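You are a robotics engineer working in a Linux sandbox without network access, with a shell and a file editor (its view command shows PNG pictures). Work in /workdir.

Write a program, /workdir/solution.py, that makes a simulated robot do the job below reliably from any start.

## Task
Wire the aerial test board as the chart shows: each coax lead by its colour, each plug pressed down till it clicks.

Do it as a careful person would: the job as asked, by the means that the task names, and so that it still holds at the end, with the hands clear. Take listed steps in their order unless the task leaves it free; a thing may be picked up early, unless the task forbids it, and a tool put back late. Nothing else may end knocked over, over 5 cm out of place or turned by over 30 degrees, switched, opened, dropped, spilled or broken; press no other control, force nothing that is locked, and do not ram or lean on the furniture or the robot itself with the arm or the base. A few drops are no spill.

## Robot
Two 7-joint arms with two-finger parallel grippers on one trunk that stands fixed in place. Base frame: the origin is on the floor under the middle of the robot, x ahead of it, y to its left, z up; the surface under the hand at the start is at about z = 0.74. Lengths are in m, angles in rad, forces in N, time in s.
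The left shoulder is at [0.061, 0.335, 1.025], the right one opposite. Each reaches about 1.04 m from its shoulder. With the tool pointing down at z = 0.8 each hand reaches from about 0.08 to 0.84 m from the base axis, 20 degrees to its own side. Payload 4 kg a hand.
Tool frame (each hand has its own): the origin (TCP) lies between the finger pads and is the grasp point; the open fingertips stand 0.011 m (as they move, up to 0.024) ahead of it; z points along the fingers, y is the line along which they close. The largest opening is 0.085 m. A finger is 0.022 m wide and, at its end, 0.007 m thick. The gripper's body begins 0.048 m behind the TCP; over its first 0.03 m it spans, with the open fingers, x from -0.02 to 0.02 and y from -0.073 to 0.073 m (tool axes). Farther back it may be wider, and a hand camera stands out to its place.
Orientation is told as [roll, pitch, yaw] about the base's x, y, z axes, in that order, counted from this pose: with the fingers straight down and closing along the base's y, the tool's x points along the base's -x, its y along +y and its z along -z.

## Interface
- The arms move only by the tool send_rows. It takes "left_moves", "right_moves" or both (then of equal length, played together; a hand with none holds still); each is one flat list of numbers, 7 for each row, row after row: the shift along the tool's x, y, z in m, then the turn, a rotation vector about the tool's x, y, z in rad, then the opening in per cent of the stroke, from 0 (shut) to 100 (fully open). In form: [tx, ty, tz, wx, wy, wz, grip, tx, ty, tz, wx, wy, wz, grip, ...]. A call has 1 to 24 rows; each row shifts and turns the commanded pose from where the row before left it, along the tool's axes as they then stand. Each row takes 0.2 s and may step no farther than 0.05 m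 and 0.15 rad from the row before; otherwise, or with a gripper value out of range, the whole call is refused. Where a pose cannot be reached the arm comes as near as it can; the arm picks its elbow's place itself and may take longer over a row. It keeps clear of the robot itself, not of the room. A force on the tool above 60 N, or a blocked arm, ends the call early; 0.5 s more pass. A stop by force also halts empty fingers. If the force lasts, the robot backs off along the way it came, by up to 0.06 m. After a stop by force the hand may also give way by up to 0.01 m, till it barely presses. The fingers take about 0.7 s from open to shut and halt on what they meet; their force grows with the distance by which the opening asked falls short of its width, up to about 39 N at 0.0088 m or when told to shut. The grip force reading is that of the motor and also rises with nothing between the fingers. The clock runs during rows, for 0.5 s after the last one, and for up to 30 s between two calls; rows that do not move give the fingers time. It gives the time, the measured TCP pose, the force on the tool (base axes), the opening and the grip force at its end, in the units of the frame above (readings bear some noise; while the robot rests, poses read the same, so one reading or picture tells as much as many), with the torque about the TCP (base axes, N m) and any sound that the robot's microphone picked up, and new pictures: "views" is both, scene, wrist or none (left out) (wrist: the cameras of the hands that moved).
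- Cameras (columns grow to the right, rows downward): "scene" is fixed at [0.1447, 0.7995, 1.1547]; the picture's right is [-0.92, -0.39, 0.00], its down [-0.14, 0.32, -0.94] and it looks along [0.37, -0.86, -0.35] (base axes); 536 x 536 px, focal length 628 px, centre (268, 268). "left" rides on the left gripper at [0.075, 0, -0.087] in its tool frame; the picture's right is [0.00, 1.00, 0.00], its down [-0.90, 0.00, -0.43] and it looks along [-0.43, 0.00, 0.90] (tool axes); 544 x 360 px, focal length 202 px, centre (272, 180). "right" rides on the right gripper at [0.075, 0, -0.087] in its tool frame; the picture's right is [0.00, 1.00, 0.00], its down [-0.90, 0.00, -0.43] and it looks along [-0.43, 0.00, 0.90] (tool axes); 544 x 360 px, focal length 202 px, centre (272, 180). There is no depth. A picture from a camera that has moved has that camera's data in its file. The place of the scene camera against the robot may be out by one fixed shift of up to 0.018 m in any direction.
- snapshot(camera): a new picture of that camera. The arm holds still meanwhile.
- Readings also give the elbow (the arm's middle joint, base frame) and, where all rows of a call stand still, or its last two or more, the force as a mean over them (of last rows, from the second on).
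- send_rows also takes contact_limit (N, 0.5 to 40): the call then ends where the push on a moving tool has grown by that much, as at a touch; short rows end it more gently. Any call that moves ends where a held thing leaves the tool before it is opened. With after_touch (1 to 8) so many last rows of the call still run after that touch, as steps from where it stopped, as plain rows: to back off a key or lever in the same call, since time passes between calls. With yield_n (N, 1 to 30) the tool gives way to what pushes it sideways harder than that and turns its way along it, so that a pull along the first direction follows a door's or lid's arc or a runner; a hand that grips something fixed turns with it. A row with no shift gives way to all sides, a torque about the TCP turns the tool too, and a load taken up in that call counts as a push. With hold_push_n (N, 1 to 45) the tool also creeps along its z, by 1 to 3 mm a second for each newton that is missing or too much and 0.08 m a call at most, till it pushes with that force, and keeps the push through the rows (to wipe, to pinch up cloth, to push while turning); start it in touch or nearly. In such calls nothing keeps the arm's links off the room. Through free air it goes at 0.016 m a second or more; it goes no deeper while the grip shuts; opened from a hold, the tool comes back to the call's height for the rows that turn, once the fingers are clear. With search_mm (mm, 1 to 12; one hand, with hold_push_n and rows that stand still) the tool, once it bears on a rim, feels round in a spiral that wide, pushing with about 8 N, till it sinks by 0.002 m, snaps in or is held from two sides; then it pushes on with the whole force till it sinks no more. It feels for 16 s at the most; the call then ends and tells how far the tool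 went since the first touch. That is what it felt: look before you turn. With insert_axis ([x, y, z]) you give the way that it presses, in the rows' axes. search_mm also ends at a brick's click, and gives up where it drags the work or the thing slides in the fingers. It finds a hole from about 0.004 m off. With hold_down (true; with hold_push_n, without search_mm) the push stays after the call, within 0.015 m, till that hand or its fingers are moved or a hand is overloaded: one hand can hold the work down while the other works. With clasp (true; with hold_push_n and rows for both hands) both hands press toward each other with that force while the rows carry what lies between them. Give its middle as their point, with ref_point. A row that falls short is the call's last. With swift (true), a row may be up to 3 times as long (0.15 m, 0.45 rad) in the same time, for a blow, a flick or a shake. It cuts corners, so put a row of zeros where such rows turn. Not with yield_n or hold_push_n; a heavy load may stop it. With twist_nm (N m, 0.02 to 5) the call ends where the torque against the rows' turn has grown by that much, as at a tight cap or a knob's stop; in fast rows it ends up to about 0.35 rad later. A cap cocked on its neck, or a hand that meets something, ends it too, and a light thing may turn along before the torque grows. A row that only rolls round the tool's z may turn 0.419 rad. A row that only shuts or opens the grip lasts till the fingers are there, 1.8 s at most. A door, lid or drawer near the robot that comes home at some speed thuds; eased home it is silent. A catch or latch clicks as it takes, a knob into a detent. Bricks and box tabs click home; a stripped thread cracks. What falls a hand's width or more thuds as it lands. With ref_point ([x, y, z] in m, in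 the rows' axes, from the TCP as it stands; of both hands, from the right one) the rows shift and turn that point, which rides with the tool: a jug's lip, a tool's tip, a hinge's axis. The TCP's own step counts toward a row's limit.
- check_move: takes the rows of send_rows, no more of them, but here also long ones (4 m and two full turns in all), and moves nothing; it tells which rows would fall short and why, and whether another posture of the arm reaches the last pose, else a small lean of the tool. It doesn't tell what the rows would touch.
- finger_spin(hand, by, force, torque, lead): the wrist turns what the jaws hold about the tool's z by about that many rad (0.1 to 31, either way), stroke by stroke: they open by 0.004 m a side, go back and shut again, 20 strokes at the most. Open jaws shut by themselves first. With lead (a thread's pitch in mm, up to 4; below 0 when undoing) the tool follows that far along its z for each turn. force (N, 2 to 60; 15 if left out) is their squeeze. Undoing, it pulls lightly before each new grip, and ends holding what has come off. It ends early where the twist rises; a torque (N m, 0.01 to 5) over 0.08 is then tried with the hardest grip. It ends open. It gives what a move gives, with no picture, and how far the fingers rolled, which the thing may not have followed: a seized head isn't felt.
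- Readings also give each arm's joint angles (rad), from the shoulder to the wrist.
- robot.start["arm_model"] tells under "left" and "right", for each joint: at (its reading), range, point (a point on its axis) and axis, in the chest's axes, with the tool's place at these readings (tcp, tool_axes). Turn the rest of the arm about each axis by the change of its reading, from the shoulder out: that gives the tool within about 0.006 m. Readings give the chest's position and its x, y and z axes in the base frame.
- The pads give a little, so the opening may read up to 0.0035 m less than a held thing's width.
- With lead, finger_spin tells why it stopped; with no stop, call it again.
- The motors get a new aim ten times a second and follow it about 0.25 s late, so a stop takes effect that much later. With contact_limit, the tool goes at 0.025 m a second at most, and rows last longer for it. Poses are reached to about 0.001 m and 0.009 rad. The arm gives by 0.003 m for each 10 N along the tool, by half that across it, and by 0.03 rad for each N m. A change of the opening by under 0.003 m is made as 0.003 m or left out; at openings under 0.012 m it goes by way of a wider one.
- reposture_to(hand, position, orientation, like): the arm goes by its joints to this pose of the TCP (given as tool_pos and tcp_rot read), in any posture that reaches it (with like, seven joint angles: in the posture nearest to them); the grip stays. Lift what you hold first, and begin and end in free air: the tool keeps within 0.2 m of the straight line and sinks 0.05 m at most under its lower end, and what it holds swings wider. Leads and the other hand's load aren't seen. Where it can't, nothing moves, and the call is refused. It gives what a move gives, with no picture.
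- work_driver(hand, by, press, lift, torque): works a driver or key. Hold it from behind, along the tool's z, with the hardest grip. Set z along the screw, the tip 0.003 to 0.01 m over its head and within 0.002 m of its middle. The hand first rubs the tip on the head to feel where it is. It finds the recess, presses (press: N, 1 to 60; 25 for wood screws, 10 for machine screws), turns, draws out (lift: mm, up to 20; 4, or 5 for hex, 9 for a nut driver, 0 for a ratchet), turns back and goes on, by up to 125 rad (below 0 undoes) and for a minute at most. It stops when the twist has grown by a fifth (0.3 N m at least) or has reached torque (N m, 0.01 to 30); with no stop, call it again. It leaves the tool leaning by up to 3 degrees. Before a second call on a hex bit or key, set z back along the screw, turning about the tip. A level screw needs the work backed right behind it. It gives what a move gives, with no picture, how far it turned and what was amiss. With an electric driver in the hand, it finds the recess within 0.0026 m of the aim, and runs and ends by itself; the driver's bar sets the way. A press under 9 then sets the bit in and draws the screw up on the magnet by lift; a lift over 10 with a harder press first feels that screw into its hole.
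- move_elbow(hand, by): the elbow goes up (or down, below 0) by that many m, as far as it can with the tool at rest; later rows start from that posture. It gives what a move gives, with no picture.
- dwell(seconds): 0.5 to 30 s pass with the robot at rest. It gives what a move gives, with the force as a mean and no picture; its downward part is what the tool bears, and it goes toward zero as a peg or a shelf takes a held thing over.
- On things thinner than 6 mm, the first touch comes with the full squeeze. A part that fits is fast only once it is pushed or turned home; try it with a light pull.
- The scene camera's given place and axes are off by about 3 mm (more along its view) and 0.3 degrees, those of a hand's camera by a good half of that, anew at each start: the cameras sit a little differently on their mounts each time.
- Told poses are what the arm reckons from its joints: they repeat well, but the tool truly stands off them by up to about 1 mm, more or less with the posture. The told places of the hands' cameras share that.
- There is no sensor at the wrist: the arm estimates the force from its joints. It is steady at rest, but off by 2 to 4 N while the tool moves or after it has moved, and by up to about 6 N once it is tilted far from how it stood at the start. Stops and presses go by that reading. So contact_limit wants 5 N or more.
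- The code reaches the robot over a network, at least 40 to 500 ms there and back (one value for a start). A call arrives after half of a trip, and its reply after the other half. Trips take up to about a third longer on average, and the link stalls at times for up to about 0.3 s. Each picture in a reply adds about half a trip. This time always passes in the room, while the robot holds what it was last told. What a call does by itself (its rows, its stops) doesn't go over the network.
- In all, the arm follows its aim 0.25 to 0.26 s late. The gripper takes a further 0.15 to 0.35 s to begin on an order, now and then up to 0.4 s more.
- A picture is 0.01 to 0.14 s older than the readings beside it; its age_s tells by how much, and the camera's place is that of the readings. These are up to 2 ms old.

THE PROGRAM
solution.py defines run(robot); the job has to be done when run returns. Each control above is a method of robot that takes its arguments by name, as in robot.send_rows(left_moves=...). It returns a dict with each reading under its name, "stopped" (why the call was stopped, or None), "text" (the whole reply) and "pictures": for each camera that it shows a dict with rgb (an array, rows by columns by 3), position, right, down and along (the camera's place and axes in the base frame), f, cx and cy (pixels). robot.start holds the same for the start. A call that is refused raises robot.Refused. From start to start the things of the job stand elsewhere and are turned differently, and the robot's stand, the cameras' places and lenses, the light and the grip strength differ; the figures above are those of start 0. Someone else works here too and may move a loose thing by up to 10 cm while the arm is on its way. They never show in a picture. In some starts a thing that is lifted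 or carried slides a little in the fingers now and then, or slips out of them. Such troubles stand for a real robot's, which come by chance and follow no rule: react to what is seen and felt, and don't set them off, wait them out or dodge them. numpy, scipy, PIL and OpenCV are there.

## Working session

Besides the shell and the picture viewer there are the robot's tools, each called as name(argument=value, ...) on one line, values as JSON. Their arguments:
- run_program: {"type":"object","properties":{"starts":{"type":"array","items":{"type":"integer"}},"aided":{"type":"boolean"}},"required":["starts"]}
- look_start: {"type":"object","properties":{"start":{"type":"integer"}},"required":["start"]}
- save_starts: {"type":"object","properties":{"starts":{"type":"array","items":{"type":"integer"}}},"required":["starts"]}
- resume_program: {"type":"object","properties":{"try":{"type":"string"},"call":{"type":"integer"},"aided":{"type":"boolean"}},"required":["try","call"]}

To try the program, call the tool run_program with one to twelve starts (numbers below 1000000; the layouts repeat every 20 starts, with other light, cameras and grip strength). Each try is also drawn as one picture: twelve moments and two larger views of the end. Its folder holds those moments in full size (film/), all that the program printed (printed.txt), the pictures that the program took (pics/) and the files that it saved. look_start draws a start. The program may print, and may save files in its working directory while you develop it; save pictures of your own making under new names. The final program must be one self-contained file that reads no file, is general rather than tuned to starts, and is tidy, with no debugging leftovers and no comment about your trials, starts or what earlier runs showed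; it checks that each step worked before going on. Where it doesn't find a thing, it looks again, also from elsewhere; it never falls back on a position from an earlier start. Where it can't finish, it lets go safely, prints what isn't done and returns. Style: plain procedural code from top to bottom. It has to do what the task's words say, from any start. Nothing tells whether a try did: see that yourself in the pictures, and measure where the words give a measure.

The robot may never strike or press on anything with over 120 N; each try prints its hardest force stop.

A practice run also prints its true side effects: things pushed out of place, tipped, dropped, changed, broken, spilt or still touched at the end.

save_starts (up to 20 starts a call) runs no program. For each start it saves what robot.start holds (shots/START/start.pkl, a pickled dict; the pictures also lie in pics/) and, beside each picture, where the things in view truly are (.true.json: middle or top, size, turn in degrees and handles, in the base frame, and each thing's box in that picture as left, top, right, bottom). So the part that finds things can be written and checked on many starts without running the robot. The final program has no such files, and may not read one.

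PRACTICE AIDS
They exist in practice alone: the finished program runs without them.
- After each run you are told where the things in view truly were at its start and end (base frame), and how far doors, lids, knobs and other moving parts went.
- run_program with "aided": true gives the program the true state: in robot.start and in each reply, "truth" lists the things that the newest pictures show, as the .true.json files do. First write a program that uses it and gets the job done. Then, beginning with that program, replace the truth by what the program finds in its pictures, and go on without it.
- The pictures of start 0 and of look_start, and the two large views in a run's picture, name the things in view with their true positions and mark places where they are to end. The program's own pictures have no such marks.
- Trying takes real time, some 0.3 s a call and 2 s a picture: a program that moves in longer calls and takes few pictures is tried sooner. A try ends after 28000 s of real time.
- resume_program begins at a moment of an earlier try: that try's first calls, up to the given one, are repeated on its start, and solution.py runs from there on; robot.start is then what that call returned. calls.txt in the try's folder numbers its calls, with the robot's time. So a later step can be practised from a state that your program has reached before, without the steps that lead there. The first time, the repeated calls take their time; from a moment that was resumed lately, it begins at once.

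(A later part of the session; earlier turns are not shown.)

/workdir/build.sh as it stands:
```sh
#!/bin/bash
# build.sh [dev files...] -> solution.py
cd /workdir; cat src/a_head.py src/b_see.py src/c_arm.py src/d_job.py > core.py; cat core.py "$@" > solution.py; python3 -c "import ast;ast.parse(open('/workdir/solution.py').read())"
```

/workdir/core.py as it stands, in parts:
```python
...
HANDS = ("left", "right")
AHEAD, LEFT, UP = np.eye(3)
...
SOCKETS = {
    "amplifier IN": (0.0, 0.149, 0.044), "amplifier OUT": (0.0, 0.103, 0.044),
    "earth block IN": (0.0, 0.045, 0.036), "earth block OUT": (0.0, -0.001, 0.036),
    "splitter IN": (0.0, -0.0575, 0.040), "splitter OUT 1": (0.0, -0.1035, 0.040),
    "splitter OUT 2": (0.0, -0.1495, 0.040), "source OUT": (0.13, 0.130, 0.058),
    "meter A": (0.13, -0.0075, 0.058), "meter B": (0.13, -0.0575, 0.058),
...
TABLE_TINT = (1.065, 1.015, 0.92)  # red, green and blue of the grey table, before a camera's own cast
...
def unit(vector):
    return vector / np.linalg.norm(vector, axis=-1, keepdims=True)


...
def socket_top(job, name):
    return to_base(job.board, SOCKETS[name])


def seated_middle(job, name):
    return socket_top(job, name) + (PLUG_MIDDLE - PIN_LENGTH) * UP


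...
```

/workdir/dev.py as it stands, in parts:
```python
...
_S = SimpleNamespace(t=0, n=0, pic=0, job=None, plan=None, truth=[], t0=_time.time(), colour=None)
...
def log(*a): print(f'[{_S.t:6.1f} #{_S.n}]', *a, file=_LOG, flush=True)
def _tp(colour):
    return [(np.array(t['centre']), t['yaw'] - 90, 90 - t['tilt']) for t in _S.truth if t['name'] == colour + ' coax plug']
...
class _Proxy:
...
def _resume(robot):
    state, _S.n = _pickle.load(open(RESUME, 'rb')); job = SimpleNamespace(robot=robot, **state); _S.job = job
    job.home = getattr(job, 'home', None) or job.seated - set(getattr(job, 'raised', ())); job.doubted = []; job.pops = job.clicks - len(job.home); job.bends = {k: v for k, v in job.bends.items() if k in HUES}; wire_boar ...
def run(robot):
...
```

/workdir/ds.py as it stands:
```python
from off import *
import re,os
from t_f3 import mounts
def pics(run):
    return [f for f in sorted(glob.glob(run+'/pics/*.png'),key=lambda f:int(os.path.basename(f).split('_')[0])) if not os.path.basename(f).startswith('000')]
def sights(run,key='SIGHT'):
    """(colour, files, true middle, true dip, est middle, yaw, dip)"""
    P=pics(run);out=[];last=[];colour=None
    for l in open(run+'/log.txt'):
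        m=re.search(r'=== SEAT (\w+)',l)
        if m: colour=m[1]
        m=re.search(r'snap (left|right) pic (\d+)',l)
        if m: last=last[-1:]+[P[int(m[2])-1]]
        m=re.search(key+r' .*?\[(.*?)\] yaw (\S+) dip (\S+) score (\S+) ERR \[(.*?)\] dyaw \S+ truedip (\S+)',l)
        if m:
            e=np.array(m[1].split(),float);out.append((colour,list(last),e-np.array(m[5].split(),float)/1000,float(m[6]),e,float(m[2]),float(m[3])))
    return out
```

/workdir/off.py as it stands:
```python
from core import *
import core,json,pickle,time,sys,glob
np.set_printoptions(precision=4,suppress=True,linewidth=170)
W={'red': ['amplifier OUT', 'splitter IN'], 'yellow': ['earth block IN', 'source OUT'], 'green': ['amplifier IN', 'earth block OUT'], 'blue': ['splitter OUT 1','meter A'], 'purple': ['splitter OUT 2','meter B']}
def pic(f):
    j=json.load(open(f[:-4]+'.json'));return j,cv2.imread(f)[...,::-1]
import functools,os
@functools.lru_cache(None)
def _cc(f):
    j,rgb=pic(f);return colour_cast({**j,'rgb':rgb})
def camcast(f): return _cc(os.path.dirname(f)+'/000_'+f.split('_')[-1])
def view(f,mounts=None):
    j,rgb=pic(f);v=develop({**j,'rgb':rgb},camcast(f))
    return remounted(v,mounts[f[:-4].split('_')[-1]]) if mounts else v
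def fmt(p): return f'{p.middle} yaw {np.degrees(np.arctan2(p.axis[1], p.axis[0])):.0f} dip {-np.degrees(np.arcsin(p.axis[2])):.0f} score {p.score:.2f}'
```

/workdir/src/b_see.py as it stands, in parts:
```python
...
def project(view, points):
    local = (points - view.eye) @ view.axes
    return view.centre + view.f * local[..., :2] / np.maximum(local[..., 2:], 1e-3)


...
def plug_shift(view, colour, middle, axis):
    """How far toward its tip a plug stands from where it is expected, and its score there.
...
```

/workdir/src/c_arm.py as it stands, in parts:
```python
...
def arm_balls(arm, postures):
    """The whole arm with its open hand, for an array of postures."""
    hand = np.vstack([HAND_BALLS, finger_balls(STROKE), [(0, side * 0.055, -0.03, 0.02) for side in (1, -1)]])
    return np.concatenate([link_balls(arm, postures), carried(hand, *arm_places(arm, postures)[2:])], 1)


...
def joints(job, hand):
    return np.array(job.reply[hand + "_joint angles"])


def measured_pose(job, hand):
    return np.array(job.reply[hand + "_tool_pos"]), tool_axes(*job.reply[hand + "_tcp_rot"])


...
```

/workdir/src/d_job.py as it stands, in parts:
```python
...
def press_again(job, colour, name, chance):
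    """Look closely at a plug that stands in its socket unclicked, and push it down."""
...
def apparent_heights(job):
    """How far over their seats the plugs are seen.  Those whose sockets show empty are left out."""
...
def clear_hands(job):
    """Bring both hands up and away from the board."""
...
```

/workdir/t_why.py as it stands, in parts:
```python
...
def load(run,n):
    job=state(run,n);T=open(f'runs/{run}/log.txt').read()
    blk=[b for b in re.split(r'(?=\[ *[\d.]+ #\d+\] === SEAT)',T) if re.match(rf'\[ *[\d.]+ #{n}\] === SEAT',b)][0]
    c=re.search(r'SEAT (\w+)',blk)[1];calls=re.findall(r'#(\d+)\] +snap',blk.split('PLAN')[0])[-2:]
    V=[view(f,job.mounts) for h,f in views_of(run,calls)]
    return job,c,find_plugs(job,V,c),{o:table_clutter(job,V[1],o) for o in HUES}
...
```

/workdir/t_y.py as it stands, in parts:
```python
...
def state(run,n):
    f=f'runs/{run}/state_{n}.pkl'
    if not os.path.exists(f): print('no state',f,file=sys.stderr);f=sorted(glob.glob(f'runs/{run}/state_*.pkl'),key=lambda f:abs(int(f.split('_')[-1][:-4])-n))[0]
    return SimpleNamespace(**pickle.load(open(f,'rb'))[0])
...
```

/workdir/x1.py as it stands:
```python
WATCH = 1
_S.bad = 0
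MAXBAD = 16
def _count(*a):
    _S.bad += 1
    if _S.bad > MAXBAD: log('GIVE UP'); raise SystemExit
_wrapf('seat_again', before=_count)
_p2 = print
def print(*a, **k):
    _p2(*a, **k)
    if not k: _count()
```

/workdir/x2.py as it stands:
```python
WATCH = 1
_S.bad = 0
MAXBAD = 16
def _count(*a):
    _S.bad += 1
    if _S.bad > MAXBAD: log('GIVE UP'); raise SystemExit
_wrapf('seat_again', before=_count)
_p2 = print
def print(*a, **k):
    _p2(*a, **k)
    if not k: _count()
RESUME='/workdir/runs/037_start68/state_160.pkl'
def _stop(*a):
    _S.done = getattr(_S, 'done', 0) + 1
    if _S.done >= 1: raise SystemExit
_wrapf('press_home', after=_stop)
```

```bash
cd /workdir; cat pp.py | head -40; python pp.py 045_start157; grep -n "heard\|CHECKED\|PRINT\|SEAT" runs/045_start157/log.txt | cut -c1-220
```

```text
import sys,re,glob,numpy as np
# per-plug summary: pp.py run... ; one line per advance_lead
SH={'amplifier ':'amp','earth block ':'ear','splitter ':'spl','source ':'src','meter ':'met'}
def arr(s): return np.array(s.split(),float)
W=lambda a:(a+180)%360-180
ONLYBAD='-b' in sys.argv
for a in [x for x in sys.argv[1:] if x[0]!='-']:
  for f in sorted(glob.glob(f'runs/{a}*/log.txt')):
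    print('##',f.split('/')[1]);txt=open(f).read();prev=None
    for blk in re.split(r'(?=\[ *[\d.]+ #\d+\] === SEAT)',txt)[1:]:
        m=re.match(r'\[ *[\d.]+ #(\d+)\] === SEAT (\w+)',blk);out=[f'#{m[1]} {m[2][:3]}'];c=m[2];bad=False
        n=len(re.findall(r'FOUND',blk));first=True
        for l in blk.split('\n'):
            if (m:=re.search(r'FOUND none',l)): out.append('-')
            elif (m:=re.search(r'FOUND \w+ \[(.*?)\] yaw (\S+) dip (\S+)',l)):
                if prev and prev[0]==c and first:
                    d=arr(m[1])[:2]-prev[1];out.append('[r%.2f b%+.0f t%+.0f d%s]'%(np.hypot(*d),W(np.degrees(np.arctan2(d[1],d[0]))-prev[2]),W(float(m[2])-prev[2]),m[3]));first=False
            elif 'PLAN NONE' in l: out.append('NONE');bad=True
            elif (m:=re.search(r'PLAN (\w)\w+ (.*?) tilt (\S+) cost (\S+) lean (\S+) gyaw (\S+) yaw (\S+) gap \S+ land (None|\[.*?\]).*bend (\S+) top ?(?:\[(.*?)\])?',l)):
                s=m[2]
                for k,v in SH.items(): s=s.replace(k,v)
                o=f'{m[1].upper()} {s.replace(" ","")} c{m[4]} {m[5]}/{m[6]}>{m[7]}';prev=None;o+={'1':'+','-1':'-'}.get(re.search(r'sense (\S+)',l+' sense 0')[1],'')
                if m[8]!='None' and m[10]:
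                    d=arr(m[8][1:-1])-arr(m[10]);b=np.degrees(np.arctan2(d[1],d[0]));o+=' land%.0f nat%+.0f'%(b,W(float(m[7])+float(m[9])-b));prev=(c,arr(m[10]),b)
                out.append(o)
            elif 'AGAIN' in l: out.append('AGAIN');bad=True
            elif (m:=re.search(r'SLIDE (\S+)',l)):
                if abs(float(m[1]))>3: out.append('s'+m[1])
            elif 'SHOVED' in l: out.append('SH');bad=True
            elif 'MAKEROOM' in l: out.append('ROOM')
            elif 'FEEL_' in l: out.append('F')
            elif 'ROCK_' in l: out.append('R')
            elif (m:=re.search(r'PRESSED off \[(.*?)\]',l)): out.append('UNCL' if 'UNCL' in l else 'OK%.0f'%arr(m[1])[2]);bad|='UNCL' in l
            elif 'REPRESS' in l: out.append(l[l.index('REPRESS'):]);bad=True
            elif (m:=re.search(r'PRINT (?:\w+ lead: )?(?:the )?(.*)',l)): out.append('!'+m[1][:32]);bad=True
            elif 'CHECKED' in l: out.append(l[l.index('CHECKED'):][:60])
            elif 'REFUSED' in l: out+=['REF']*(out[-1]!='REF');bad=True
            elif (m:=re.search(r'#(\d+)\].*(pop|thud|Error|left the tool|above 60|blocked)',l)): out.append(m[2]+'#'+m[1]);bad=True
        if bad or not ONLYBAD: print(' '.join(out))
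## 045_start157
#23 pur R splOUT2 c4.1 38/-1>-60 land-126 nat-24 OK-6
#57 pur [r0.13 b+11 t-44 d16] R metB c2.7 45/10>-60- OK-4
#90 blu R splOUT1 c5.6 38/18>-45 land-108 nat-27 OK-7
#124 blu [r0.13 b+11 t-45 d34] R metA c3.4 45/27>-60- OK-2
#158 yel L srcOUT c1.6 45/25>15 land84 nat+21 OK-2
#192 yel [r0.12 b-17 t+52 d32] L earIN c7.0 45/-44>0+ F OK-4
#227 red L ampOUT c8.0 45/29>15 land84 nat+21 OK-5
#260 red [r0.17 b-11 t+31 d8] L splIN c11.1 38/-65>-0+ OK-4
#294 gre R ampIN c4.0 31/-26>-0 land72 nat+18 OK-1
#328 gre [r0.13 b-6 t+42 d12] L earOUT c3.1 38/-66>-0+ R UNCL
#374 gre REPRESS earth block OUT !plug in earth block OUT did not 
#382 gre - - - R earOUT c28.5 45/105>-15- !plug was not gripped cleanly
#420 gre AGAIN L None c4.0 45/-90>0 pop#434
#447 gre L ampIN c7.0 38/78>15 land108 nat-3 OK-1
#483 gre [r0.09 b-44 t-106 d32] L earOUT c12.2 31/180>345+ !plug was not gripped cleanly
#510 gre R earOUT c8.6 31/-173>-15+ !plug was not gripped cleanly
#532 gre AGAIN L ampIN c9.0 45/-120>-135 land120 nat-30 pop#547 OK-0
#564 gre [r0.18 b-28 t-71 d-0] L earOUT c3.4 38/-131>-0+ OK-1 !done: all leads are wired as the
28:[  55.2 #23] === SEAT purple real 34
66:[ 121.2 #53]    send r [0.4106, -0.2179, 0.7988] [  0. -53. -61.] F [2.2, -4.2, 0.0] gap 0.0148 G 30.7  heard: snap | stopped in row 16 (right hand): the force on the tool changed by as much as was asked; the commande
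72:[ 128.9 #57] === SEAT purple real 95
108:[ 188.7 #86]    send r [0.5404, -0.1261, 0.8219] [  0. -46. -61.] F [0.4, -3.4, -2.9] gap 0.0148 G 30.6  heard: snap | stopped in row 16 (right hand): the force on the tool changed by as much as was asked; the comman
114:[ 197.3 #90] === SEAT blue real 136
152:[ 262.6 #120]    send r [0.4063, -0.1749, 0.7977] [ -0. -53. -45.] F [0.7, -3.8, 0.3] gap 0.0148 G 31.0  heard: snap | stopped in row 16 (right hand): the force on the tool changed by as much as was asked; the comman
158:[ 270.5 #124] === SEAT blue real 187
195:[ 330.5 #154]    send r [0.5404, -0.0761, 0.8245] [  0. -46. -61.] F [0.0, -3.2, -0.3] gap 0.0148 G 30.8  heard: snap | stopped in row 15 (right hand): the force on the tool changed by as much as was asked; the comma
201:[ 338.5 #158] === SEAT yellow real 234
239:[ 410.1 #188]    send l [0.5316, 0.0401, 0.8238] [ -0. -47.  16.] F [-2.1, 7.9, 24.0] gap 0.0148 G 30.6  heard: snap Q [ 0.36  1.06 -0.94  1.9   1.81  1.46  0.67]
245:[ 418.9 #192] === SEAT yellow real 291
284:[ 498.1 #223]    send l [0.4002, -0.04, 0.7998] [ -0. -47.   1.] F [-0.4, 7.1, 22.8] gap 0.0148 G 30.8  heard: snap Q [ 0.72  1.04 -0.83  2.05 -1.35 -1.42 -2.69]
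290:[ 506.5 #227] === SEAT red real 354
327:[ 567.4 #256]    send l [0.4013, 0.0125, 0.8074] [ -1. -46.  16.] F [-0.9, 7.9, 22.8] gap 0.0148 G 31.2  heard: snap Q [ 0.7   1.02 -0.84  2.02 -1.54 -1.48 -2.8 ]
333:[ 576.0 #260] === SEAT red real 405
370:[ 642.5 #290]    send l [0.3997, -0.1432, 0.8007] [ -1. -54.   1.] F [-2.0, 12.1, 23.6] gap 0.0148 G 30.1  heard: snap Q [ 0.94  1.13 -0.73  1.7  -1.38 -1.49 -2.58]
376:[ 651.2 #294] === SEAT green real 467
414:[ 720.8 #324]    send r [0.3993, 0.0642, 0.8049] [  1. -61.  -1.] F [-1.2, -1.6, 0.9] gap 0.0148 G 30.7  heard: snap | stopped in row 16 (right hand): the force on the tool changed by as much as was asked; the comman
420:[ 728.7 #328] === SEAT green real 521
478:[ 823.4 #374] === SEAT green real 588
490:[ 839.7 #382] PRINT green lead: the plug in earth block OUT did not click
491:[ 839.7 #382] === SEAT green real 595
536:[ 919.7 #420] PRINT green lead: the plug was not gripped cleanly
537:[ 919.7 #420] === SEAT green real 654
554:[ 955.9 #434]    send l [0.4192, 0.0824, 0.852] [ -0. -45. -90.] F [-0.2, 0.5, -0.1] gap 0.0148 G 31.2  heard: pop Q [-0.7   1.25 -1.39  2.12 -2.08 -0.51  0.43]
568:[ 984.9 #447] === SEAT green real 688
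607:[1055.3 #479]    send l [0.4013, 0.0593, 0.8079] [ -0. -53.  15.] F [2.7, 7.7, 0.2] gap 0.0148 G 30.9  heard: snap | stopped in row 14 (left hand): the force on the tool changed by as much as was asked; the commanded
613:[1063.2 #483] === SEAT green real 734
645:[1117.7 #510] PRINT green lead: the plug was not gripped cleanly
646:[1117.7 #510] === SEAT green real 761
672:[1170.8 #532] PRINT green lead: the plug was not gripped cleanly
673:[1170.8 #532] === SEAT green real 789
691:[1212.8 #547]    send l [0.4282, 0.0801, 0.8518] [   0.  -45. -120.] F [-3.2, -0.4, -0.7] gap 0.0148 G 31.3  heard: pop Q [-0.08  0.81 -0.31  1.72 -0.6   1.03 -0.8 ]
708:[1242.6 #560]    send l [0.4345, 0.078, 0.8118] [   0.  -45. -136.] F [-2.7, -1.5, 2.1] gap 0.0148 G 30.8  heard: snap | stopped in row 14 (left hand): the force on the tool changed by as much as was asked; the comma
714:[1251.0 #564] === SEAT green real 853
755:[1328.0 #598]    send l [0.3996, -0.0863, 0.8001] [ -0. -54.   1.] F [-3.5, 11.1, 22.4] gap 0.0148 G 30.6  heard: snap Q [ 0.86  1.1  -0.76  1.91 -1.34 -1.51 -2.7 ]
765:[1349.9 #606] PRINT done: all leads are wired as the chart shows, and every plug has clicked
```

```bash
cd /workdir; ls runs/045_start157 runs/045_start157/film; cat > t_track.py <<'E'
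import sys,glob,json,numpy as np,os
from ds import pics
run,name=sys.argv[1],sys.argv[2];near=np.array(sys.argv[3:5],float)
import re
L=open(f'runs/{run}/log.txt').read();P=pics('runs/'+run)
print(os.listdir('runs/'+run+'/pics')[:6])
E
python t_track.py 045_start157 red 0.4 -0.14; sed -n 362,376p runs/045_start157/log.txt | cut -c1-260; sed -n 745,766p runs/045_start157/log.txt | cut -c1-260
```

```text
runs/045_start157:
calls.txt
film
film.png
log.txt
pics
printed.txt
solution.py
state_124.pkl
state_158.pkl
state_192.pkl
state_227.pkl
state_23.pkl
state_260.pkl
state_294.pkl
state_328.pkl
state_374.pkl
state_382.pkl
state_420.pkl
state_447.pkl
state_483.pkl
state_510.pkl
state_532.pkl
state_564.pkl
state_57.pkl
state_90.pkl

runs/045_start157/film:
00_0s.png
01_52s.png
02_92s.png
03_148s.png
04_206s.png
05_322s.png
06_450s.png
07_658s.png
08_772s.png
09_949s.png
10_1112s.png
11_1350s.png
['147_right.json', '507_left.png', '281_left.png', '616_left.json', '641_left.png', '551_left.json']
[ 631.5 #286]    snap left pic 47 []
[ 631.5 #286] shift red [ 0.4188 -0.1424  0.822 ] [-0.001   0.6382]
[ 631.5 #286] SLIDE -1.0
[ 631.5 #286] INHAND off [-3.1  0.4 -0.9] dip 88 want 90
[ 631.5 #286] OTHER [0.42  0.018 0.798] rel [ 0.0204  0.1605 -0.0351] yaw -163.0 dip 90
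[ 633.9 #287]    send l [0.4003, -0.1424, 0.8191] [  0. -52.  -0.] F [0.1, 6.3, 0.5] gap 0.0148 G 30.8   Q [ 0.89  1.11 -0.82  1.71 -1.39 -1.51 -2.51]
[ 637.3 #288]    send l [0.3999, -0.1426, 0.8081] [ -0. -52.   0.] F [0.1, 4.3, 0.6] gap 0.0148 G 30.7  stopped in row 12 (left hand): the force on the tool changed by as much as was asked; the commanded pose now lies on the row's line, as far along as the too
[ 638.5 #289]    repo l [0.3998, -0.1426, 0.808] [ -0. -52.   0.] F [2.8, 4.2, -0.2] gap 0.0148 G 30.6   Q [ 0.92  1.11 -0.76  1.71 -1.4  -1.48 -2.54]
[ 642.5 #290]    send l [0.3997, -0.1432, 0.8007] [ -1. -54.   1.] F [-2.0, 12.1, 23.6] gap 0.0148 G 30.1  heard: snap Q [ 0.94  1.13 -0.73  1.7  -1.38 -1.49 -2.58]
[ 642.5 #290] PRESSED off [-0.5 -0.5 -4.3] 
[ 645.2 #291]    send l [0.3997, -0.1431, 0.8008] [ -1. -54.   1.] F [0.0, 5.3, 0.2] gap 0.0238 G 0.0   Q [ 0.95  1.13 -0.73  1.7  -1.38 -1.49 -2.58]
[ 646.8 #292]    send l [0.3619, -0.1428, 0.8132] [  0. -52.  -0.] F [-0.8, 5.2, -1.4] gap 0.0238 G 0.1   Q [ 0.99  1.1  -0.77  1.73 -1.46 -1.51 -2.58]
[ 648.7 #293]    send l [0.331, -0.1447, 0.9112] [  0. -54.   1.] F [0.0, 3.7, -1.1] gap 0.0238 G 0.2   Q [ 1.03  0.93 -0.85  1.7  -1.61 -1.62 -2.47]
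[ 651.2 #294]    send l [0.3312, -0.1447, 0.9107] [  0. -54.   1.] F [0.1, 3.5, -1.3] gap 0.0853 G 0.1   Q [ 1.03  0.93 -0.84  1.7  -1.61 -1.62 -2.47]
[ 651.2 #294] === SEAT green real 467
[1316.0 #592]    repo l [0.4003, -0.0856, 0.8403] [  0. -52.   0.] F [-1.2, 4.9, -0.8] gap 0.0148 G 30.4   Q [ 0.78  1.05 -0.9   1.91 -1.38 -1.56 -2.59]
[1317.3 #593]    repo l [0.3997, -0.0862, 0.829] [  0. -52.  -0.] F [-0.6, 5.3, -0.5] gap 0.0148 G 30.7   Q [ 0.8   1.05 -0.85  1.91 -1.37 -1.53 -2.61]
[1317.3 #594]    snap left pic 94 []
[1317.3 #594] shift green [ 0.4189 -0.0862  0.818 ] [0.0025 0.6742]
[1317.3 #594] SLIDE 2.5
[1317.3 #594] OTHER [0.42  0.064 0.798] rel [ 0.02    0.1502 -0.031 ] yaw -147.0 dip 89
[1317.3 #594] INHAND off [-0.6  0.2  0.9] dip 89 want 90
[1319.7 #595]    send l [0.3996, -0.0862, 0.8183] [  0. -52.  -0.] F [-0.2, 4.4, -0.3] gap 0.0148 G 30.8   Q [ 0.81  1.08 -0.84  1.91 -1.36 -1.53 -2.63]
[1322.9 #596]    send l [0.4001, -0.0859, 0.807] [  0. -52.  -0.] F [-1.1, 5.4, -0.7] gap 0.0148 G 30.9  stopped in row 11 (left hand): the force on the tool changed by as much as was asked; the commanded pose now lies on the row's line, as far along as the to
[1324.1 #597]    repo l [0.3999, -0.0858, 0.807] [  0. -52.   0.] F [1.8, 5.0, -1.5] gap 0.0148 G 30.4   Q [ 0.84  1.08 -0.78  1.91 -1.35 -1.5  -2.67]
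[1328.0 #598]    send l [0.3996, -0.0863, 0.8001] [ -0. -54.   1.] F [-3.5, 11.1, 22.4] gap 0.0148 G 30.6  heard: snap Q [ 0.86  1.1  -0.76  1.91 -1.34 -1.51 -2.7 ]
[1328.0 #598] PRESSED off [-0.6 -0.1 -0.9] 
[1330.8 #599]    send l [0.3996, -0.0862, 0.8001] [ -0. -54.   1.] F [-0.1, 5.7, 0.3] gap 0.0317 G 0.0   Q [ 0.87  1.1  -0.75  1.91 -1.34 -1.51 -2.7 ]
[1332.3 #600]    send l [0.3632, -0.0864, 0.8136] [  0. -52.   0.] F [0.2, 4.4, -0.8] gap 0.0317 G 0.1   Q [ 0.92  1.06 -0.79  1.93 -1.43 -1.53 -2.72]
[1334.2 #601]    send l [0.3313, -0.0875, 0.9107] [  1. -53.   0.] F [-0.4, 6.4, -1.4] gap 0.0317 G 0.1   Q [ 0.93  0.88 -0.92  1.91 -1.61 -1.61 -2.58]
[1336.6 #602]    send l [0.3317, -0.0874, 0.9102] [  0. -53.   1.] F [-1.2, 6.7, -1.0] gap 0.0853 G 0.0   Q [ 0.93  0.88 -0.92  1.91 -1.61 -1.62 -2.59]
[1341.0 #603]    repo l [0.3049, 0.099, 0.9016] [ 83. -10. -47.] F [-0.3, 4.7, -1.1] gap 0.0853 G 0.1   Q [ 1.27  1.08 -0.39  1.87 -2.15 -1.85 -1.75]
[1344.0 #604]    repo l [0.3082, 0.276, 1.086] [ 73. -33.  14.] F [-1.0, 1.8, 0.2] gap 0.0853 G 0.0   Q [ 1.16  0.57  0.37  1.8  -2.56 -1.89 -1.57]
[1346.9 #605]    repo l [0.2926, 0.3286, 1.1445] [39. -8. 21.] F [0.4, 1.6, 0.0] gap 0.0853 G 0.1   Q [ 1.09  0.05  0.5   1.72 -2.68 -1.86 -0.96]
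[1349.9 #606]    repo l [0.2796, 0.4, 1.17] [ 0. -0.  0.] F [-0.2, 1.8, -0.2] gap 0.0853 G 0.0   Q [ 1.14 -0.46  0.8   1.66 -2.8  -1.8  -0.31]
[1349.9 #606] PRINT done: all leads are wired as the chart shows, and every plug has clicked
[1349.9 #606] END real 910
```

View /workdir/runs/045_start157/film.png

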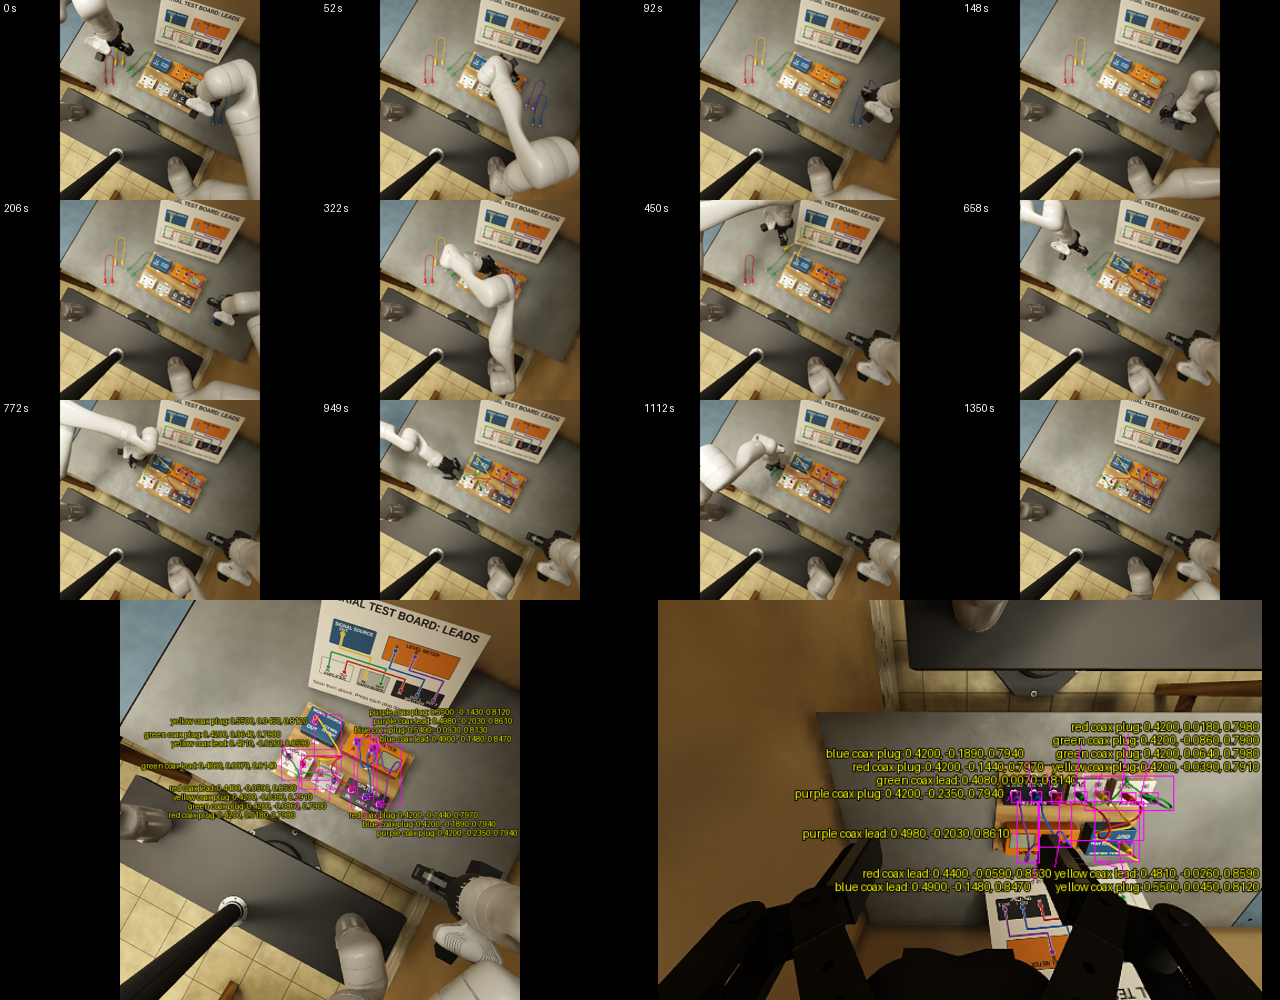

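```bash
cd /workdir; cat > t_track.py <<'E'
from t_y import *
run,colour,name,first=sys.argv[1],sys.argv[2],sys.argv[3],int(sys.argv[4])
job=state(run,10000);L=open(f'runs/{run}/log.txt').read();P=pics('runs/'+run)
for m in re.finditer(r'#(\d+)\].*snap (\w+) pic (\d+)',L):
    if int(m[1])<first: continue
    v=view(P[int(m[3])-1],job.mounts);mid=seated_middle(job,name);px=project(v,mid)
    if not (20<px[0]<520 and 10<px[1]<340): continue
    s,sc=plug_shift(v,colour,mid,-UP);d=mid-v.eye
    print(m[1],m[2],'up %.1f score %.2f dist %.2f elev %.0f'%(-s*1000,sc,np.linalg.norm(d),np.degrees(np.arcsin(-unit(d)[2]))),px.round())
E
python t_track.py 045_start157 red "splitter IN" 288 2>&1; grep -n "OTHER\|FOUND" runs/045_start157/log.txt | sed -n 20,60p | cut -c1-200; sed -n 455,492p runs/045_start157/log.txt | cut -c1-150
```

```text
no state runs/045_start157/state_10000.pkl
299 left up 2.5 score 0.86 dist 0.36 elev 47 [ 73. 108.]
338 left up 0.5 score 0.88 dist 0.38 elev 44 [33. 79.]
358 left up -1.5 score 0.91 dist 0.14 elev 11 [185. 181.]
365 left up -4.5 score 0.05 dist 0.14 elev -3 [186. 232.]
378 left up -2.0 score 0.88 dist 0.14 elev 21 [184. 168.]
388 left up 1.0 score 0.88 dist 0.37 elev 46 [42. 61.]
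392 left up 2.0 score 0.86 dist 0.45 elev 42 [ 32. 110.]
397 right up -3.0 score 0.84 dist 0.29 elev 45 [475. 122.]
402 right up 1.0 score 0.84 dist 0.35 elev 61 [192. 162.]
404 right up 11.5 score 0.84 dist 0.33 elev 69 [279. 163.]
410 right up -16.0 score 0.51 dist 0.14 elev 43 [256. 114.]
412 right up -1.0 score 0.88 dist 0.15 elev 38 [380. 115.]
424 right up 7.5 score 0.83 dist 0.34 elev 65 [172. 100.]
426 right up 16.0 score 0.86 dist 0.31 elev 86 [271. 101.]
490 left up 4.0 score 0.82 dist 0.42 elev 47 [ 92. 145.]
495 left up 6.5 score 0.84 dist 0.37 elev 54 [106.  77.]
516 left up 6.0 score 0.85 dist 0.37 elev 54 [103.  72.]
522 right up 6.0 score 0.90 dist 0.33 elev 28 [514. 284.]
539 left up 5.5 score 0.84 dist 0.37 elev 55 [109.  75.]
556 left up 4.0 score 0.23 dist 0.32 elev 10 [378. 211.]
570 left up 6.5 score 0.82 dist 0.42 elev 47 [ 99. 156.]
594 left up 2.5 score 0.94 dist 0.15 elev 11 [186. 181.]
366:[ 631.5 #286] OTHER [0.42  0.018 0.798] rel [ 0.0204  0.1605 -0.0351] yaw -163.0 dip 90
382:[ 660.9 #299] FOUND green [0.4383 0.1897 0.7475] yaw 152 dip -0 score 0.85 ERR [ 0.3 -0.3  0.5] dyaw 0 truedip 0
383:[ 660.9 #299] FOUND green [0.4158 0.1478 0.7475] yaw 154 dip -0 score 0.85 ERR [-0.2 -0.2 -0.5] dyaw 0 truedip 0
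409:[ 709.6 #320] OTHER [0.473 0.196 0.754] rel [ 0.0733  0.1322 -0.0794] yaw -262.0 dip 27
431:[ 749.6 #338] FOUND green [0.4737 0.1838 0.7503] yaw 114 dip 12 score 0.89 ERR [-0.3 -0.2 -1.7] dyaw 13 truedip 18
457:[ 789.1 #358] OTHER [0.42  0.064 0.798] rel [ 0.0196  0.1501 -0.0306] yaw -183.0 dip 89
498:[ 849.8 #388] FOUND none green [(array([ 0.428, -0.055,  0.794]), -180.0, 80), (array([0.42 , 0.064, 0.798]), -183.0, 89)]
503:[ 856.7 #392] FOUND none green [(array([ 0.428, -0.055,  0.794]), -180.0, 80), (array([0.42 , 0.064, 0.798]), -183.0, 89)]
511:[ 871.9 #399] FOUND none green [(array([ 0.428, -0.055,  0.794]), -180.0, 80), (array([0.42 , 0.064, 0.798]), -183.0, 89)]
517:[ 881.0 #404] FOUND green [ 0.4275 -0.0545  0.7926] yaw -16 dip 78 score 0.74 ERR [-0.5  0.5 -1.4] dyaw 164 truedip 80
544:[ 932.5 #426] FOUND green [ 0.4079 -0.0504  0.7915] yaw -124 dip 84 score 0.78 ERR [-0.1  0.6 -2.5] dyaw 57 truedip 76
573:[ 990.5 #451] FOUND green [0.5311 0.2792 0.7475] yaw -102 dip -0 score 0.89 ERR [ 0.1  0.2 -0.5] dyaw -1 truedip 0
603:[1044.5 #475] OTHER [0.465 0.148 0.759] rel [ 0.0856  0.0697 -0.0779] yaw -161.0 dip 44
621:[1078.6 #490] FOUND green [0.461  0.148  0.7567] yaw 2 dip 32 score 0.83 ERR [-1.  -0.   0.7] dyaw 164 truedip 33
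627:[1085.8 #495] FOUND green [0.4605 0.1493 0.7606] yaw -0 dip 36 score 0.79 ERR [-1.5  1.3  4.6] dyaw 162 truedip 33
653:[1131.1 #516] FOUND green [0.4608 0.1433 0.7542] yaw 7 dip 25 score 0.85 ERR [-0.2  0.3  0.2] dyaw 160 truedip 27
681:[1186.4 #539] FOUND green [0.4267 0.1934 0.7513] yaw -27 dip 17 score 0.75 ERR [ 0.7 -0.6 -0.7] dyaw 169 truedip 18
704:[1232.4 #556] OTHER [0.412 0.216 0.748] rel [-0.0848 -0.1126 -0.0918] yaw -134.0 dip 0
721:[1262.3 #570] FOUND green [0.4132 0.2473 0.7475] yaw 49 dip -0 score 0.88 ERR [ 0.2 -0.7 -0.5] dyaw -180 truedip 0
750:[1317.3 #594] OTHER [0.42  0.064 0.798] rel [ 0.02    0.1502 -0.031 ] yaw -147.0 dip 89
[ 789.1 #358] SLIDE 2.0
[ 789.1 #358] INHAND off [-3.7  0.1  4. ] dip 73 want 90
[ 789.1 #358] OTHER [0.42  0.064 0.798] rel [ 0.0196  0.1501 -0.0306] yaw -183.0 dip 89
[ 791.5 #359]    send l [0.4, -0.0862, 0.8174] [  0. -52.  -0.] F [-1.3, 2.8, 0.2] gap 0.0148 G 30.8   Q [ 0.81  1.08 -0.84  1.91 -1.36 -1.52 -2.63]
[ 795.1 #360]    send l [0.4012, -0.0863, 0.8048] [ -0. -52.   0.] F [1.0, 3.9, 1.0] gap 0.0148 G 30.6  stopped in row 13 (left hand): the force on th
[ 796.3 #361]    repo l [0.4012, -0.0856, 0.8054] [  0. -52.   0.] F [2.1, 5.1, -0.4] gap 0.0148 G 31.2   Q [ 0.84  1.08 -0.78  1.91 -1.36 -1.49 -2.66
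[ 799.9 #362]    send l [0.3989, -0.0867, 0.803] [ -0. -53.   0.] F [-1.6, 4.0, 0.5] gap 0.0148 G 31.3  stopped in row 13 (left hand): the force on th
[ 801.0 #363]    repo l [0.4023, -0.086, 0.8035] [  0. -52.  -0.] F [-1.3, 5.4, 0.7] gap 0.0148 G 31.1   Q [ 0.83  1.09 -0.79  1.91 -1.34 -1.5  -2.66]
[ 804.8 #364]    send l [0.3978, -0.0882, 0.7962] [ -0. -53.  -0.] F [1.2, 5.3, -0.1] gap 0.0148 G 30.5  stopped in row 13 (left hand): the force on t
[ 804.8 #365]    snap left pic 58 []
[ 804.8 #365] shift green [ 0.4194 -0.0862  0.795 ] [0.0095 0.2625]
[ 804.8 #365] HEIGHT None true [array([ 0.0046, -0.0018,  0.    ])]
[ 807.9 #366]    send l [0.3979, -0.0882, 0.7963] [ -0. -53.  -0.] F [1.1, 4.8, -0.7] gap 0.0238 G 0.1   Q [ 0.86  1.11 -0.77  1.91 -1.33 -1.51 -2.69]
[ 807.9 #366] ROCK_ earth block OUT
[ 809.3 #367]    repo l [0.4067, -0.0859, 0.8366] [ -0. -52.  -0.] F [-1.4, 3.2, -1.0] gap 0.0238 G 0.0   Q [ 0.83  1.   -0.78  1.91 -1.4  -1.45 -2.6 
[ 811.9 #368]    send l [0.4066, -0.0858, 0.8366] [  0. -52.  -0.] F [-1.5, 3.4, -0.9] gap 0.0 G 25.0   Q [ 0.83  1.   -0.78  1.91 -1.4  -1.45 -2.61]
[ 813.8 #369]    send l [0.4062, -0.0859, 0.8058] [  0. -52.  -0.] F [-1.2, 6.3, 0.8] gap 0.0 G 24.8   Q [ 0.85  1.06 -0.74  1.91 -1.36 -1.45 -2.66]
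[ 815.5 #370]    send l [0.4065, -0.0859, 0.7996] [  0. -52.  -0.] F [-0.6, 4.0, -1.3] gap 0.0119 G 0.1   Q [ 0.86  1.07 -0.73  1.91 -1.35 -1.44 -2.67
[ 815.5 #370] PRESSED off [ 6.3  0.3 -1.4] UNCLICKED
[ 818.1 #371]    send l [0.4065, -0.0859, 0.7997] [  0. -52.  -0.] F [-0.6, 4.1, -1.3] gap 0.032 G 0.0   Q [ 0.86  1.07 -0.73  1.91 -1.35 -1.44 -2.67]
[ 819.6 #372]    send l [0.3706, -0.0861, 0.8277] [ -0. -52.  -0.] F [-0.5, 4.6, -2.1] gap 0.032 G 0.1   Q [ 0.91  1.01 -0.77  1.94 -1.44 -1.49 -2.68]
[ 821.3 #373]    send l [0.3395, -0.0859, 0.9124] [ -0. -52.  -0.] F [-0.3, 5.5, -1.9] gap 0.032 G 0.1   Q [ 0.92  0.84 -0.89  1.92 -1.61 -1.54 -2.56]
[ 823.4 #374]    send l [0.3395, -0.086, 0.9121] [  0. -52.  -0.] F [-0.8, 5.6, -2.5] gap 0.085 G 0.1   Q [ 0.92  0.84 -0.89  1.92 -1.61 -1.55 -2.55]
[ 823.4 #374] === SEAT green real 588
[ 823.4 #374] REPRESS earth block OUT
[ 825.4 #375]    repo l [0.3533, -0.0862, 0.8941] [  0. -45.   0.] F [-0.3, 4.1, -0.3] gap 0.085 G 0.0   Q [ 0.77  0.89 -1.01  1.89 -1.6  -1.51 -2.46]
[ 827.5 #376]    send l [0.3601, -0.0859, 0.8871] [ -0. -45.   0.] F [0.4, 3.5, -0.5] gap 0.032 G 0.0   Q [ 0.76  0.9  -1.    1.9  -1.58 -1.5  -2.47]
[ 831.2 #377]    send l [0.4107, -0.0854, 0.8374] [ -0. -45.   0.] F [-2.2, 3.4, -0.1] gap 0.032 G 0.1   Q [ 0.7   1.   -0.92  1.88 -1.44 -1.42 -2.47]
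[ 831.2 #378]    snap left pic 59 []
[ 831.2 #378] shift green [ 0.4194 -0.0862  0.795 ] [-0.016  0.   ]
[ 831.2 #378] HEIGHT None true []
[ 833.9 #379]    send l [0.4104, -0.0856, 0.8377] [ -0. -45.   0.] F [-2.4, 3.4, -0.1] gap 0.032 G 0.1   Q [ 0.7   1.   -0.92  1.88 -1.44 -1.42 -2.47]
[ 835.7 #380]    send l [0.3781, -0.0857, 0.8697] [ -0. -45.   0.] F [0.3, 3.2, -1.2] gap 0.032 G 0.2   Q [ 0.74  0.93 -0.96  1.9  -1.53 -1.46 -2.47]
[ 837.4 #381]    send l [0.3502, -0.0854, 0.9585] [ -0. -45.   0.] F [0.0, 3.4, -0.8] gap 0.032 G 0.0   Q [ 0.73  0.77 -1.09  1.84 -1.7  -1.54 -2.33]
[ 839.7 #382]    send l [0.3505, -0.0862, 0.9573] [ -0. -45.   0.] F [-0.2, 3.8, -0.3] gap 0.0853 G 0.0   Q [ 0.73  0.77 -1.08  1.84 -1.7  -1.54 -2.33
[ 839.7 #382] PRINT green lead: the plug in earth block OUT did not click
[ 839.7 #382] === SEAT green real 595
[ 843.3 #383]    repo l [0.438, -0.0713, 1.1805] [  3. -54. -26.] F [-2.1, 5.1, -1.0] gap 0.0853 G 0.0   Q [ 0.05  0.47 -1.56  1.73 -1.7  -1.26 -1.49]
```

```bash
cd /workdir; cat rs.sh; python - <<'E'
s=open('/workdir/dev.py').read()
s=s.replace("job.doubted = []; job.pops","job.casts = getattr(job, 'casts', None) or {h: TABLE_TINT for h in HANDS}; job.doubted = []; job.pops")
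open('/workdir/dev.py','w').write(s)
E
cat > x9.py <<'E'

def _true(job, name):
    c = [k for k in job.wiring if name in job.wiring[k]][0]
    return [(np.round((p[0] - seated_middle(job, name)) * 1000, 1), p[2]) for p in _tp(c) if np.linalg.norm(p[0] - seated_middle(job, name)) < .03]
def _x(robot):
    state, _S.n = _pickle.load(open('/workdir/runs/045_start157/state_564.pkl', 'rb')); job = SimpleNamespace(robot=robot, **state); _S.job = job
    job.casts = {h: TABLE_TINT for h in HANDS}; job.reply = robot.start
    job.aims = {hand: measured_pose(job, hand) for hand in HANDS}
    job.idle = {hand: arm_balls(job.arms[hand], joints(job, hand)[None])[0] for hand in HANDS}
    job.seated = set(SOCKETS); job.home = set(SOCKETS)
    h = apparent_heights(job)
    for n in SOCKETS: print(n, '%.1f' % (1000 * h.get(n, np.nan)), _true(job, n))
    job.home.discard('splitter IN')
    try: press_again(job, 'red', 'splitter IN', lambda: 0)
    except RuntimeError as e: print(e)
    h = apparent_heights(job)
    for n in SOCKETS: print(n, '%.1f' % (1000 * h.get(n, np.nan)), _true(job, n))
    clear_hands(job)
def run(robot):
    try: _x(_Proxy(robot))
    except Exception: log(_tb.format_exc()); raise
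E
./build.sh dev.py x9.py; tail -3 runs/045_start157/calls.txt | cut -c1-200
```

```text
#!/bin/bash
# rs.sh : build a resume experiment that picks the state file by the robot's time, stops after one plug is seated
cd /workdir; cat x1.py > x2.py; cat >> x2.py <<EOT
RESUME='/workdir/runs/$1/state_$2.pkl'
EOT
[ -n "$3" ] && cat >> x2.py <<EOT
def _stop(*a):
    _S.done = getattr(_S, 'done', 0) + 1
    if _S.done >= $3: raise SystemExit
_wrapf('press_home', after=_stop)
EOT
./build.sh dev.py x2.py
604 1344.0 s reposture_to
605 1346.9 s reposture_to
606 1349.9 s reposture_to
```

resume_program(try="045_start157", call=606, aided=true)

```text
start 157: the program ran to its end; ended at 1506 s after 75 calls; force stops 0; side effects: none; picture: runs/050_start157/film.png
truly, at the start (base frame, m): yellow coax lead middle [0.534, 0.3, 0.743]; yellow coax plug middle [0.434, 0.278, 0.747], turned -65.0 degrees; yellow coax plug middle [0.453, 0.239, 0.747], turned -65.0 degrees; green coax lead middle [0.519, 0.135, 0.743]; green coax plug middle [0.435, 0.188, 0.747], turned -116.0 degrees; green coax plug middle [0.416, 0.148, 0.747], turned -116.0 degrees; red coax lead middle [0.398, 0.305, 0.743]; red coax plug middle [0.299, 0.278, 0.747], turned -62.0 degrees; red coax plug middle [0.32, 0.239, 0.747], turned -62.0 degrees; blue coax lead middle [0.491, -0.415, 0.743]; blue coax plug middle [0.387, -0.416, 0.747], turned -72.0 degrees; blue coax plug middle [0.401, -0.457, 0.747], turned -72.0 degrees; purple coax lead middle [0.573, -0.359, 0.743]; purple coax plug middle [0.474, -0.336, 0.747], turned -90.0 degrees; purple coax plug middle [0.474, -0.38, 0.747], turned -90.0 degrees
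truly, at the end (base frame, m): yellow coax lead middle [0.484, -0.027, 0.86]; yellow coax plug middle [0.42, -0.039, 0.791], turned -115.0 degrees; yellow coax plug middle [0.55, 0.045, 0.812], turned -75.0 degrees; green coax lead middle [0.408, 0.007, 0.814]; green coax plug middle [0.42, 0.064, 0.798], turned -57.0 degrees; green coax plug middle [0.42, -0.086, 0.79], turned 30.0 degrees; red coax lead middle [0.447, -0.058, 0.849]; red coax plug middle [0.422, -0.143, 0.795], turned -147.0 degrees; red coax plug middle [0.42, 0.018, 0.798], turned -73.0 degrees; blue coax lead middle [0.49, -0.148, 0.847]; blue coax plug middle [0.42, -0.189, 0.794], turned -135.0 degrees; blue coax plug middle [0.549, -0.093, 0.813], turned -138.0 degrees; purple coax lead middle [0.498, -0.203, 0.861]; purple coax plug middle [0.42, -0.235, 0.794], turned -146.0 degrees; purple coax plug middle [0.55, -0.143, 0.812], turned -119.0 degrees
amplifier IN -5.2 [(array([0.7, 0.2, 0. ]), 89)]
amplifier OUT -4.3 [(array([0.7, 0.2, 0. ]), 90)]
earth block IN -1.5 [(array([0.6, 1.2, 1. ]), 86)]
earth block OUT -4.0 [(array([0.6, 0.2, 0. ]), 90)]
splitter IN 1.0 [(array([ 0.6, -1.3,  3. ]), 87)]
splitter OUT 1 -0.3 [(array([ 0.5, -0.3,  0. ]), 90)]
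splitter OUT 2 -1.5 [(array([ 0.5, -0.3,  0. ]), 89)]
source OUT -2.5 [(array([0.7, 0.1, 0. ]), 90)]
meter A -1.8 [(array([-0.4, -0.4,  1. ]), 86)]
meter B 2.5 [(array([ 0.6, -0.4,  0. ]), 89)]
the plug in splitter IN did not click
amplifier IN -6.0 [(array([0.7, 0.2, 0. ]), 89)]
amplifier OUT -5.0 [(array([0.7, 0.2, 0. ]), 90)]
earth block IN -1.0 [(array([0.6, 1.2, 1. ]), 86)]
earth block OUT -3.8 [(array([0.6, 0.2, 0. ]), 90)]
splitter IN -1.2 [(array([ 2.6, -0.3,  1. ]), 84)]
splitter OUT 1 -0.5 [(array([ 0.5, -0.3,  0. ]), 90)]
splitter OUT 2 -1.0 [(array([ 0.5, -0.3,  0. ]), 89)]
source OUT -3.8 [(array([0.7, 0.1, 0. ]), 90)]
meter A -1.3 [(array([-0.4, -0.4,  1. ]), 86)]
meter B 1.5 [(array([ 0.6, -0.4,  0. ]), 89)]
```

```bash
cd /workdir; grep -n "snap \|shift" runs/050_start157/log.txt | cut -c1-120 | head -42; ls runs/050_start157/pics | grep png | tail -8; cat > t_ov.py <<'E'
from t_y import *
job=state('045_start157',564)
P=pics('runs/050_start157')[-7:]
ims=[]
for f in P[:2]:
    v=view(f,job.mounts);im=cv2.resize(cv2.imread(f),None,fx=4,fy=4,interpolation=cv2.INTER_CUBIC);pts=[]
    for n in SOCKETS:
        for h in (0,0.027):
            p=(project(v,socket_top(job,n)+h*UP)+.5)*4;pts.append(p);cv2.circle(im,tuple(p.astype(int)),2,(255,255,0),-1)
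    pts=np.array(pts);a=(pts.min(0)-60).clip(0).astype(int);b=(pts.max(0)+60).astype(int);im=im[a[1]:b[1],a[0]:b[0]];ims.append(im)
w=max(i.shape[1] for i in ims)
cv2.imwrite('v/v.png',np.vstack([np.pad(i,((0,0),(0,w-i.shape[1]),(0,0))) for i in ims]))
E
python t_ov.py
```

```text
3:[1356.0 #567]    snap left pic 1 []
7:[1367.0 #571]    snap right pic 2 []
12:[1379.2 #576]    snap left pic 3 []
13:[1379.2 #576] shift None [ 0.4194 -0.1427  0.794 ] [-0.0035  0.8365]
14:[1379.2 #576] shift None [ 0.4194 -0.1427  0.794 ] [0.0015 0.8069]
15:[1379.2 #576] shift None [ 0.4194 -0.1427  0.794 ] [-0.016   0.8637]
16:[1379.2 #576] shift None [0.4193 0.0178 0.798 ] [0.003 0.844]
17:[1379.2 #576] shift None [0.4193 0.0178 0.798 ] [0.0055 0.6938]
18:[1379.2 #576] shift None [0.4193 0.0178 0.798 ] [0.0075 0.7796]
19:[1379.2 #576] shift None [0.5493 0.0449 0.812 ] [0.001  0.8266]
20:[1379.2 #576] shift None [0.5493 0.0449 0.812 ] [0.004  0.6283]
21:[1379.2 #576] shift None [0.5493 0.0449 0.812 ] [0.006  0.8098]
22:[1379.2 #576] shift None [ 0.4194 -0.0402  0.79  ] [0.016  0.5604]
23:[1379.2 #576] shift None [ 0.4194 -0.0402  0.79  ] [0.0015 0.7501]
24:[1379.2 #576] shift None [ 0.4194 -0.0402  0.79  ] [-0.016  0.349]
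25:[1379.2 #576] shift None [ 0.4194 -0.0862  0.79  ] [0.002  0.8173]
26:[1379.2 #576] shift None [ 0.4194 -0.0862  0.79  ] [0.006 0.69 ]
27:[1379.2 #576] shift None [ 0.4194 -0.0862  0.79  ] [0.016  0.6338]
28:[1379.2 #576] shift None [0.4193 0.0638 0.798 ] [0.004  0.7895]
29:[1379.2 #576] shift None [0.4193 0.0638 0.798 ] [0.0065 0.7085]
30:[1379.2 #576] shift None [0.4193 0.0638 0.798 ] [0.01   0.7769]
31:[1379.2 #576] shift None [ 0.4195 -0.1887  0.794 ] [-0.0025  0.8727]
32:[1379.2 #576] shift None [ 0.4195 -0.1887  0.794 ] [0.003  0.8148]
33:[1379.2 #576] shift None [ 0.4195 -0.1887  0.794 ] [-0.008   0.8494]
34:[1379.2 #576] shift None [ 0.5494 -0.0926  0.812 ] [0.002  0.6539]
35:[1379.2 #576] shift None [ 0.5494 -0.0926  0.812 ] [0.0015 0.7466]
36:[1379.2 #576] shift None [ 0.5494 -0.0926  0.812 ] [0.0075 0.6138]
37:[1379.2 #576] shift None [ 0.4195 -0.2347  0.794 ] [0.002  0.8772]
38:[1379.2 #576] shift None [ 0.4195 -0.2347  0.794 ] [0.001  0.8514]
39:[1379.2 #576] shift None [ 0.4195 -0.2347  0.794 ] [0.0005 0.857 ]
40:[1379.2 #576] shift None [ 0.5494 -0.1426  0.812 ] [-0.005   0.5059]
41:[1379.2 #576] shift None [ 0.5494 -0.1426  0.812 ] [0.016  0.4794]
42:[1379.2 #576] shift None [ 0.5494 -0.1426  0.812 ] [0.0025 0.7026]
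60:[1395.0 #582]    snap left pic 4 []
61:[1395.0 #582] shift None [ 0.4194 -0.1427  0.799 ] [0.0045 0.8517]
109:[1469.9 #627]    snap left pic 5 []
113:[1481.4 #631]    snap right pic 6 []
119:[1496.7 #637]    snap left pic 7 []
120:[1496.7 #637] shift None [ 0.4194 -0.1427  0.794 ] [0.002  0.8262]
121:[1496.7 #637] shift None [ 0.4194 -0.1427  0.794 ] [0.0005 0.8423]
122:[1496.7 #637] shift None [ 0.4194 -0.1427  0.794 ] [-0.014   0.8534]
123:[1496.7 #637] shift None [0.4193 0.0178 0.798 ] [0.004 0.863]
672_left.png
676_right.png
682_left.png
688_left.png
734_left.png
738_right.png
744_left.pngTraceback (most recent call last):
  File "/workdir/t_ov.py", line 6, in <module>
    v=view(f,job.mounts);im=cv2.resize(cv2.imread(f),None,fx=4,fy=4,interpolation=cv2.INTER_CUBIC);pts=[]
  File "/workdir/off.py", line 13, in view
    j,rgb=pic(f);v=develop({**j,'rgb':rgb},camcast(f))
                                           ~~~~~~~^^^
  File "/workdir/off.py", line 11, in camcast
    def camcast(f): return _cc(os.path.dirname(f)+'/000_'+f.split('_')[-1])
                           ~~~^^^^^^^^^^^^^^^^^^^^^^^^^^^^^^^^^^^^^^^^^^^^^
  File "/workdir/off.py", line 10, in _cc
    j,rgb=pic(f);return colour_cast({**j,'rgb':rgb})
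          ~~~^^^
  File "/workdir/off.py", line 6, in pic
    j=json.load(open(f[:-4]+'.json'));return j,cv2.imread(f)[...,::-1]
                ~~~~^^^^^^^^^^^^^^^^
FileNotFoundError: [Errno 2] No such file or directory: 'runs/050_start157/pics/000_left.json'
```

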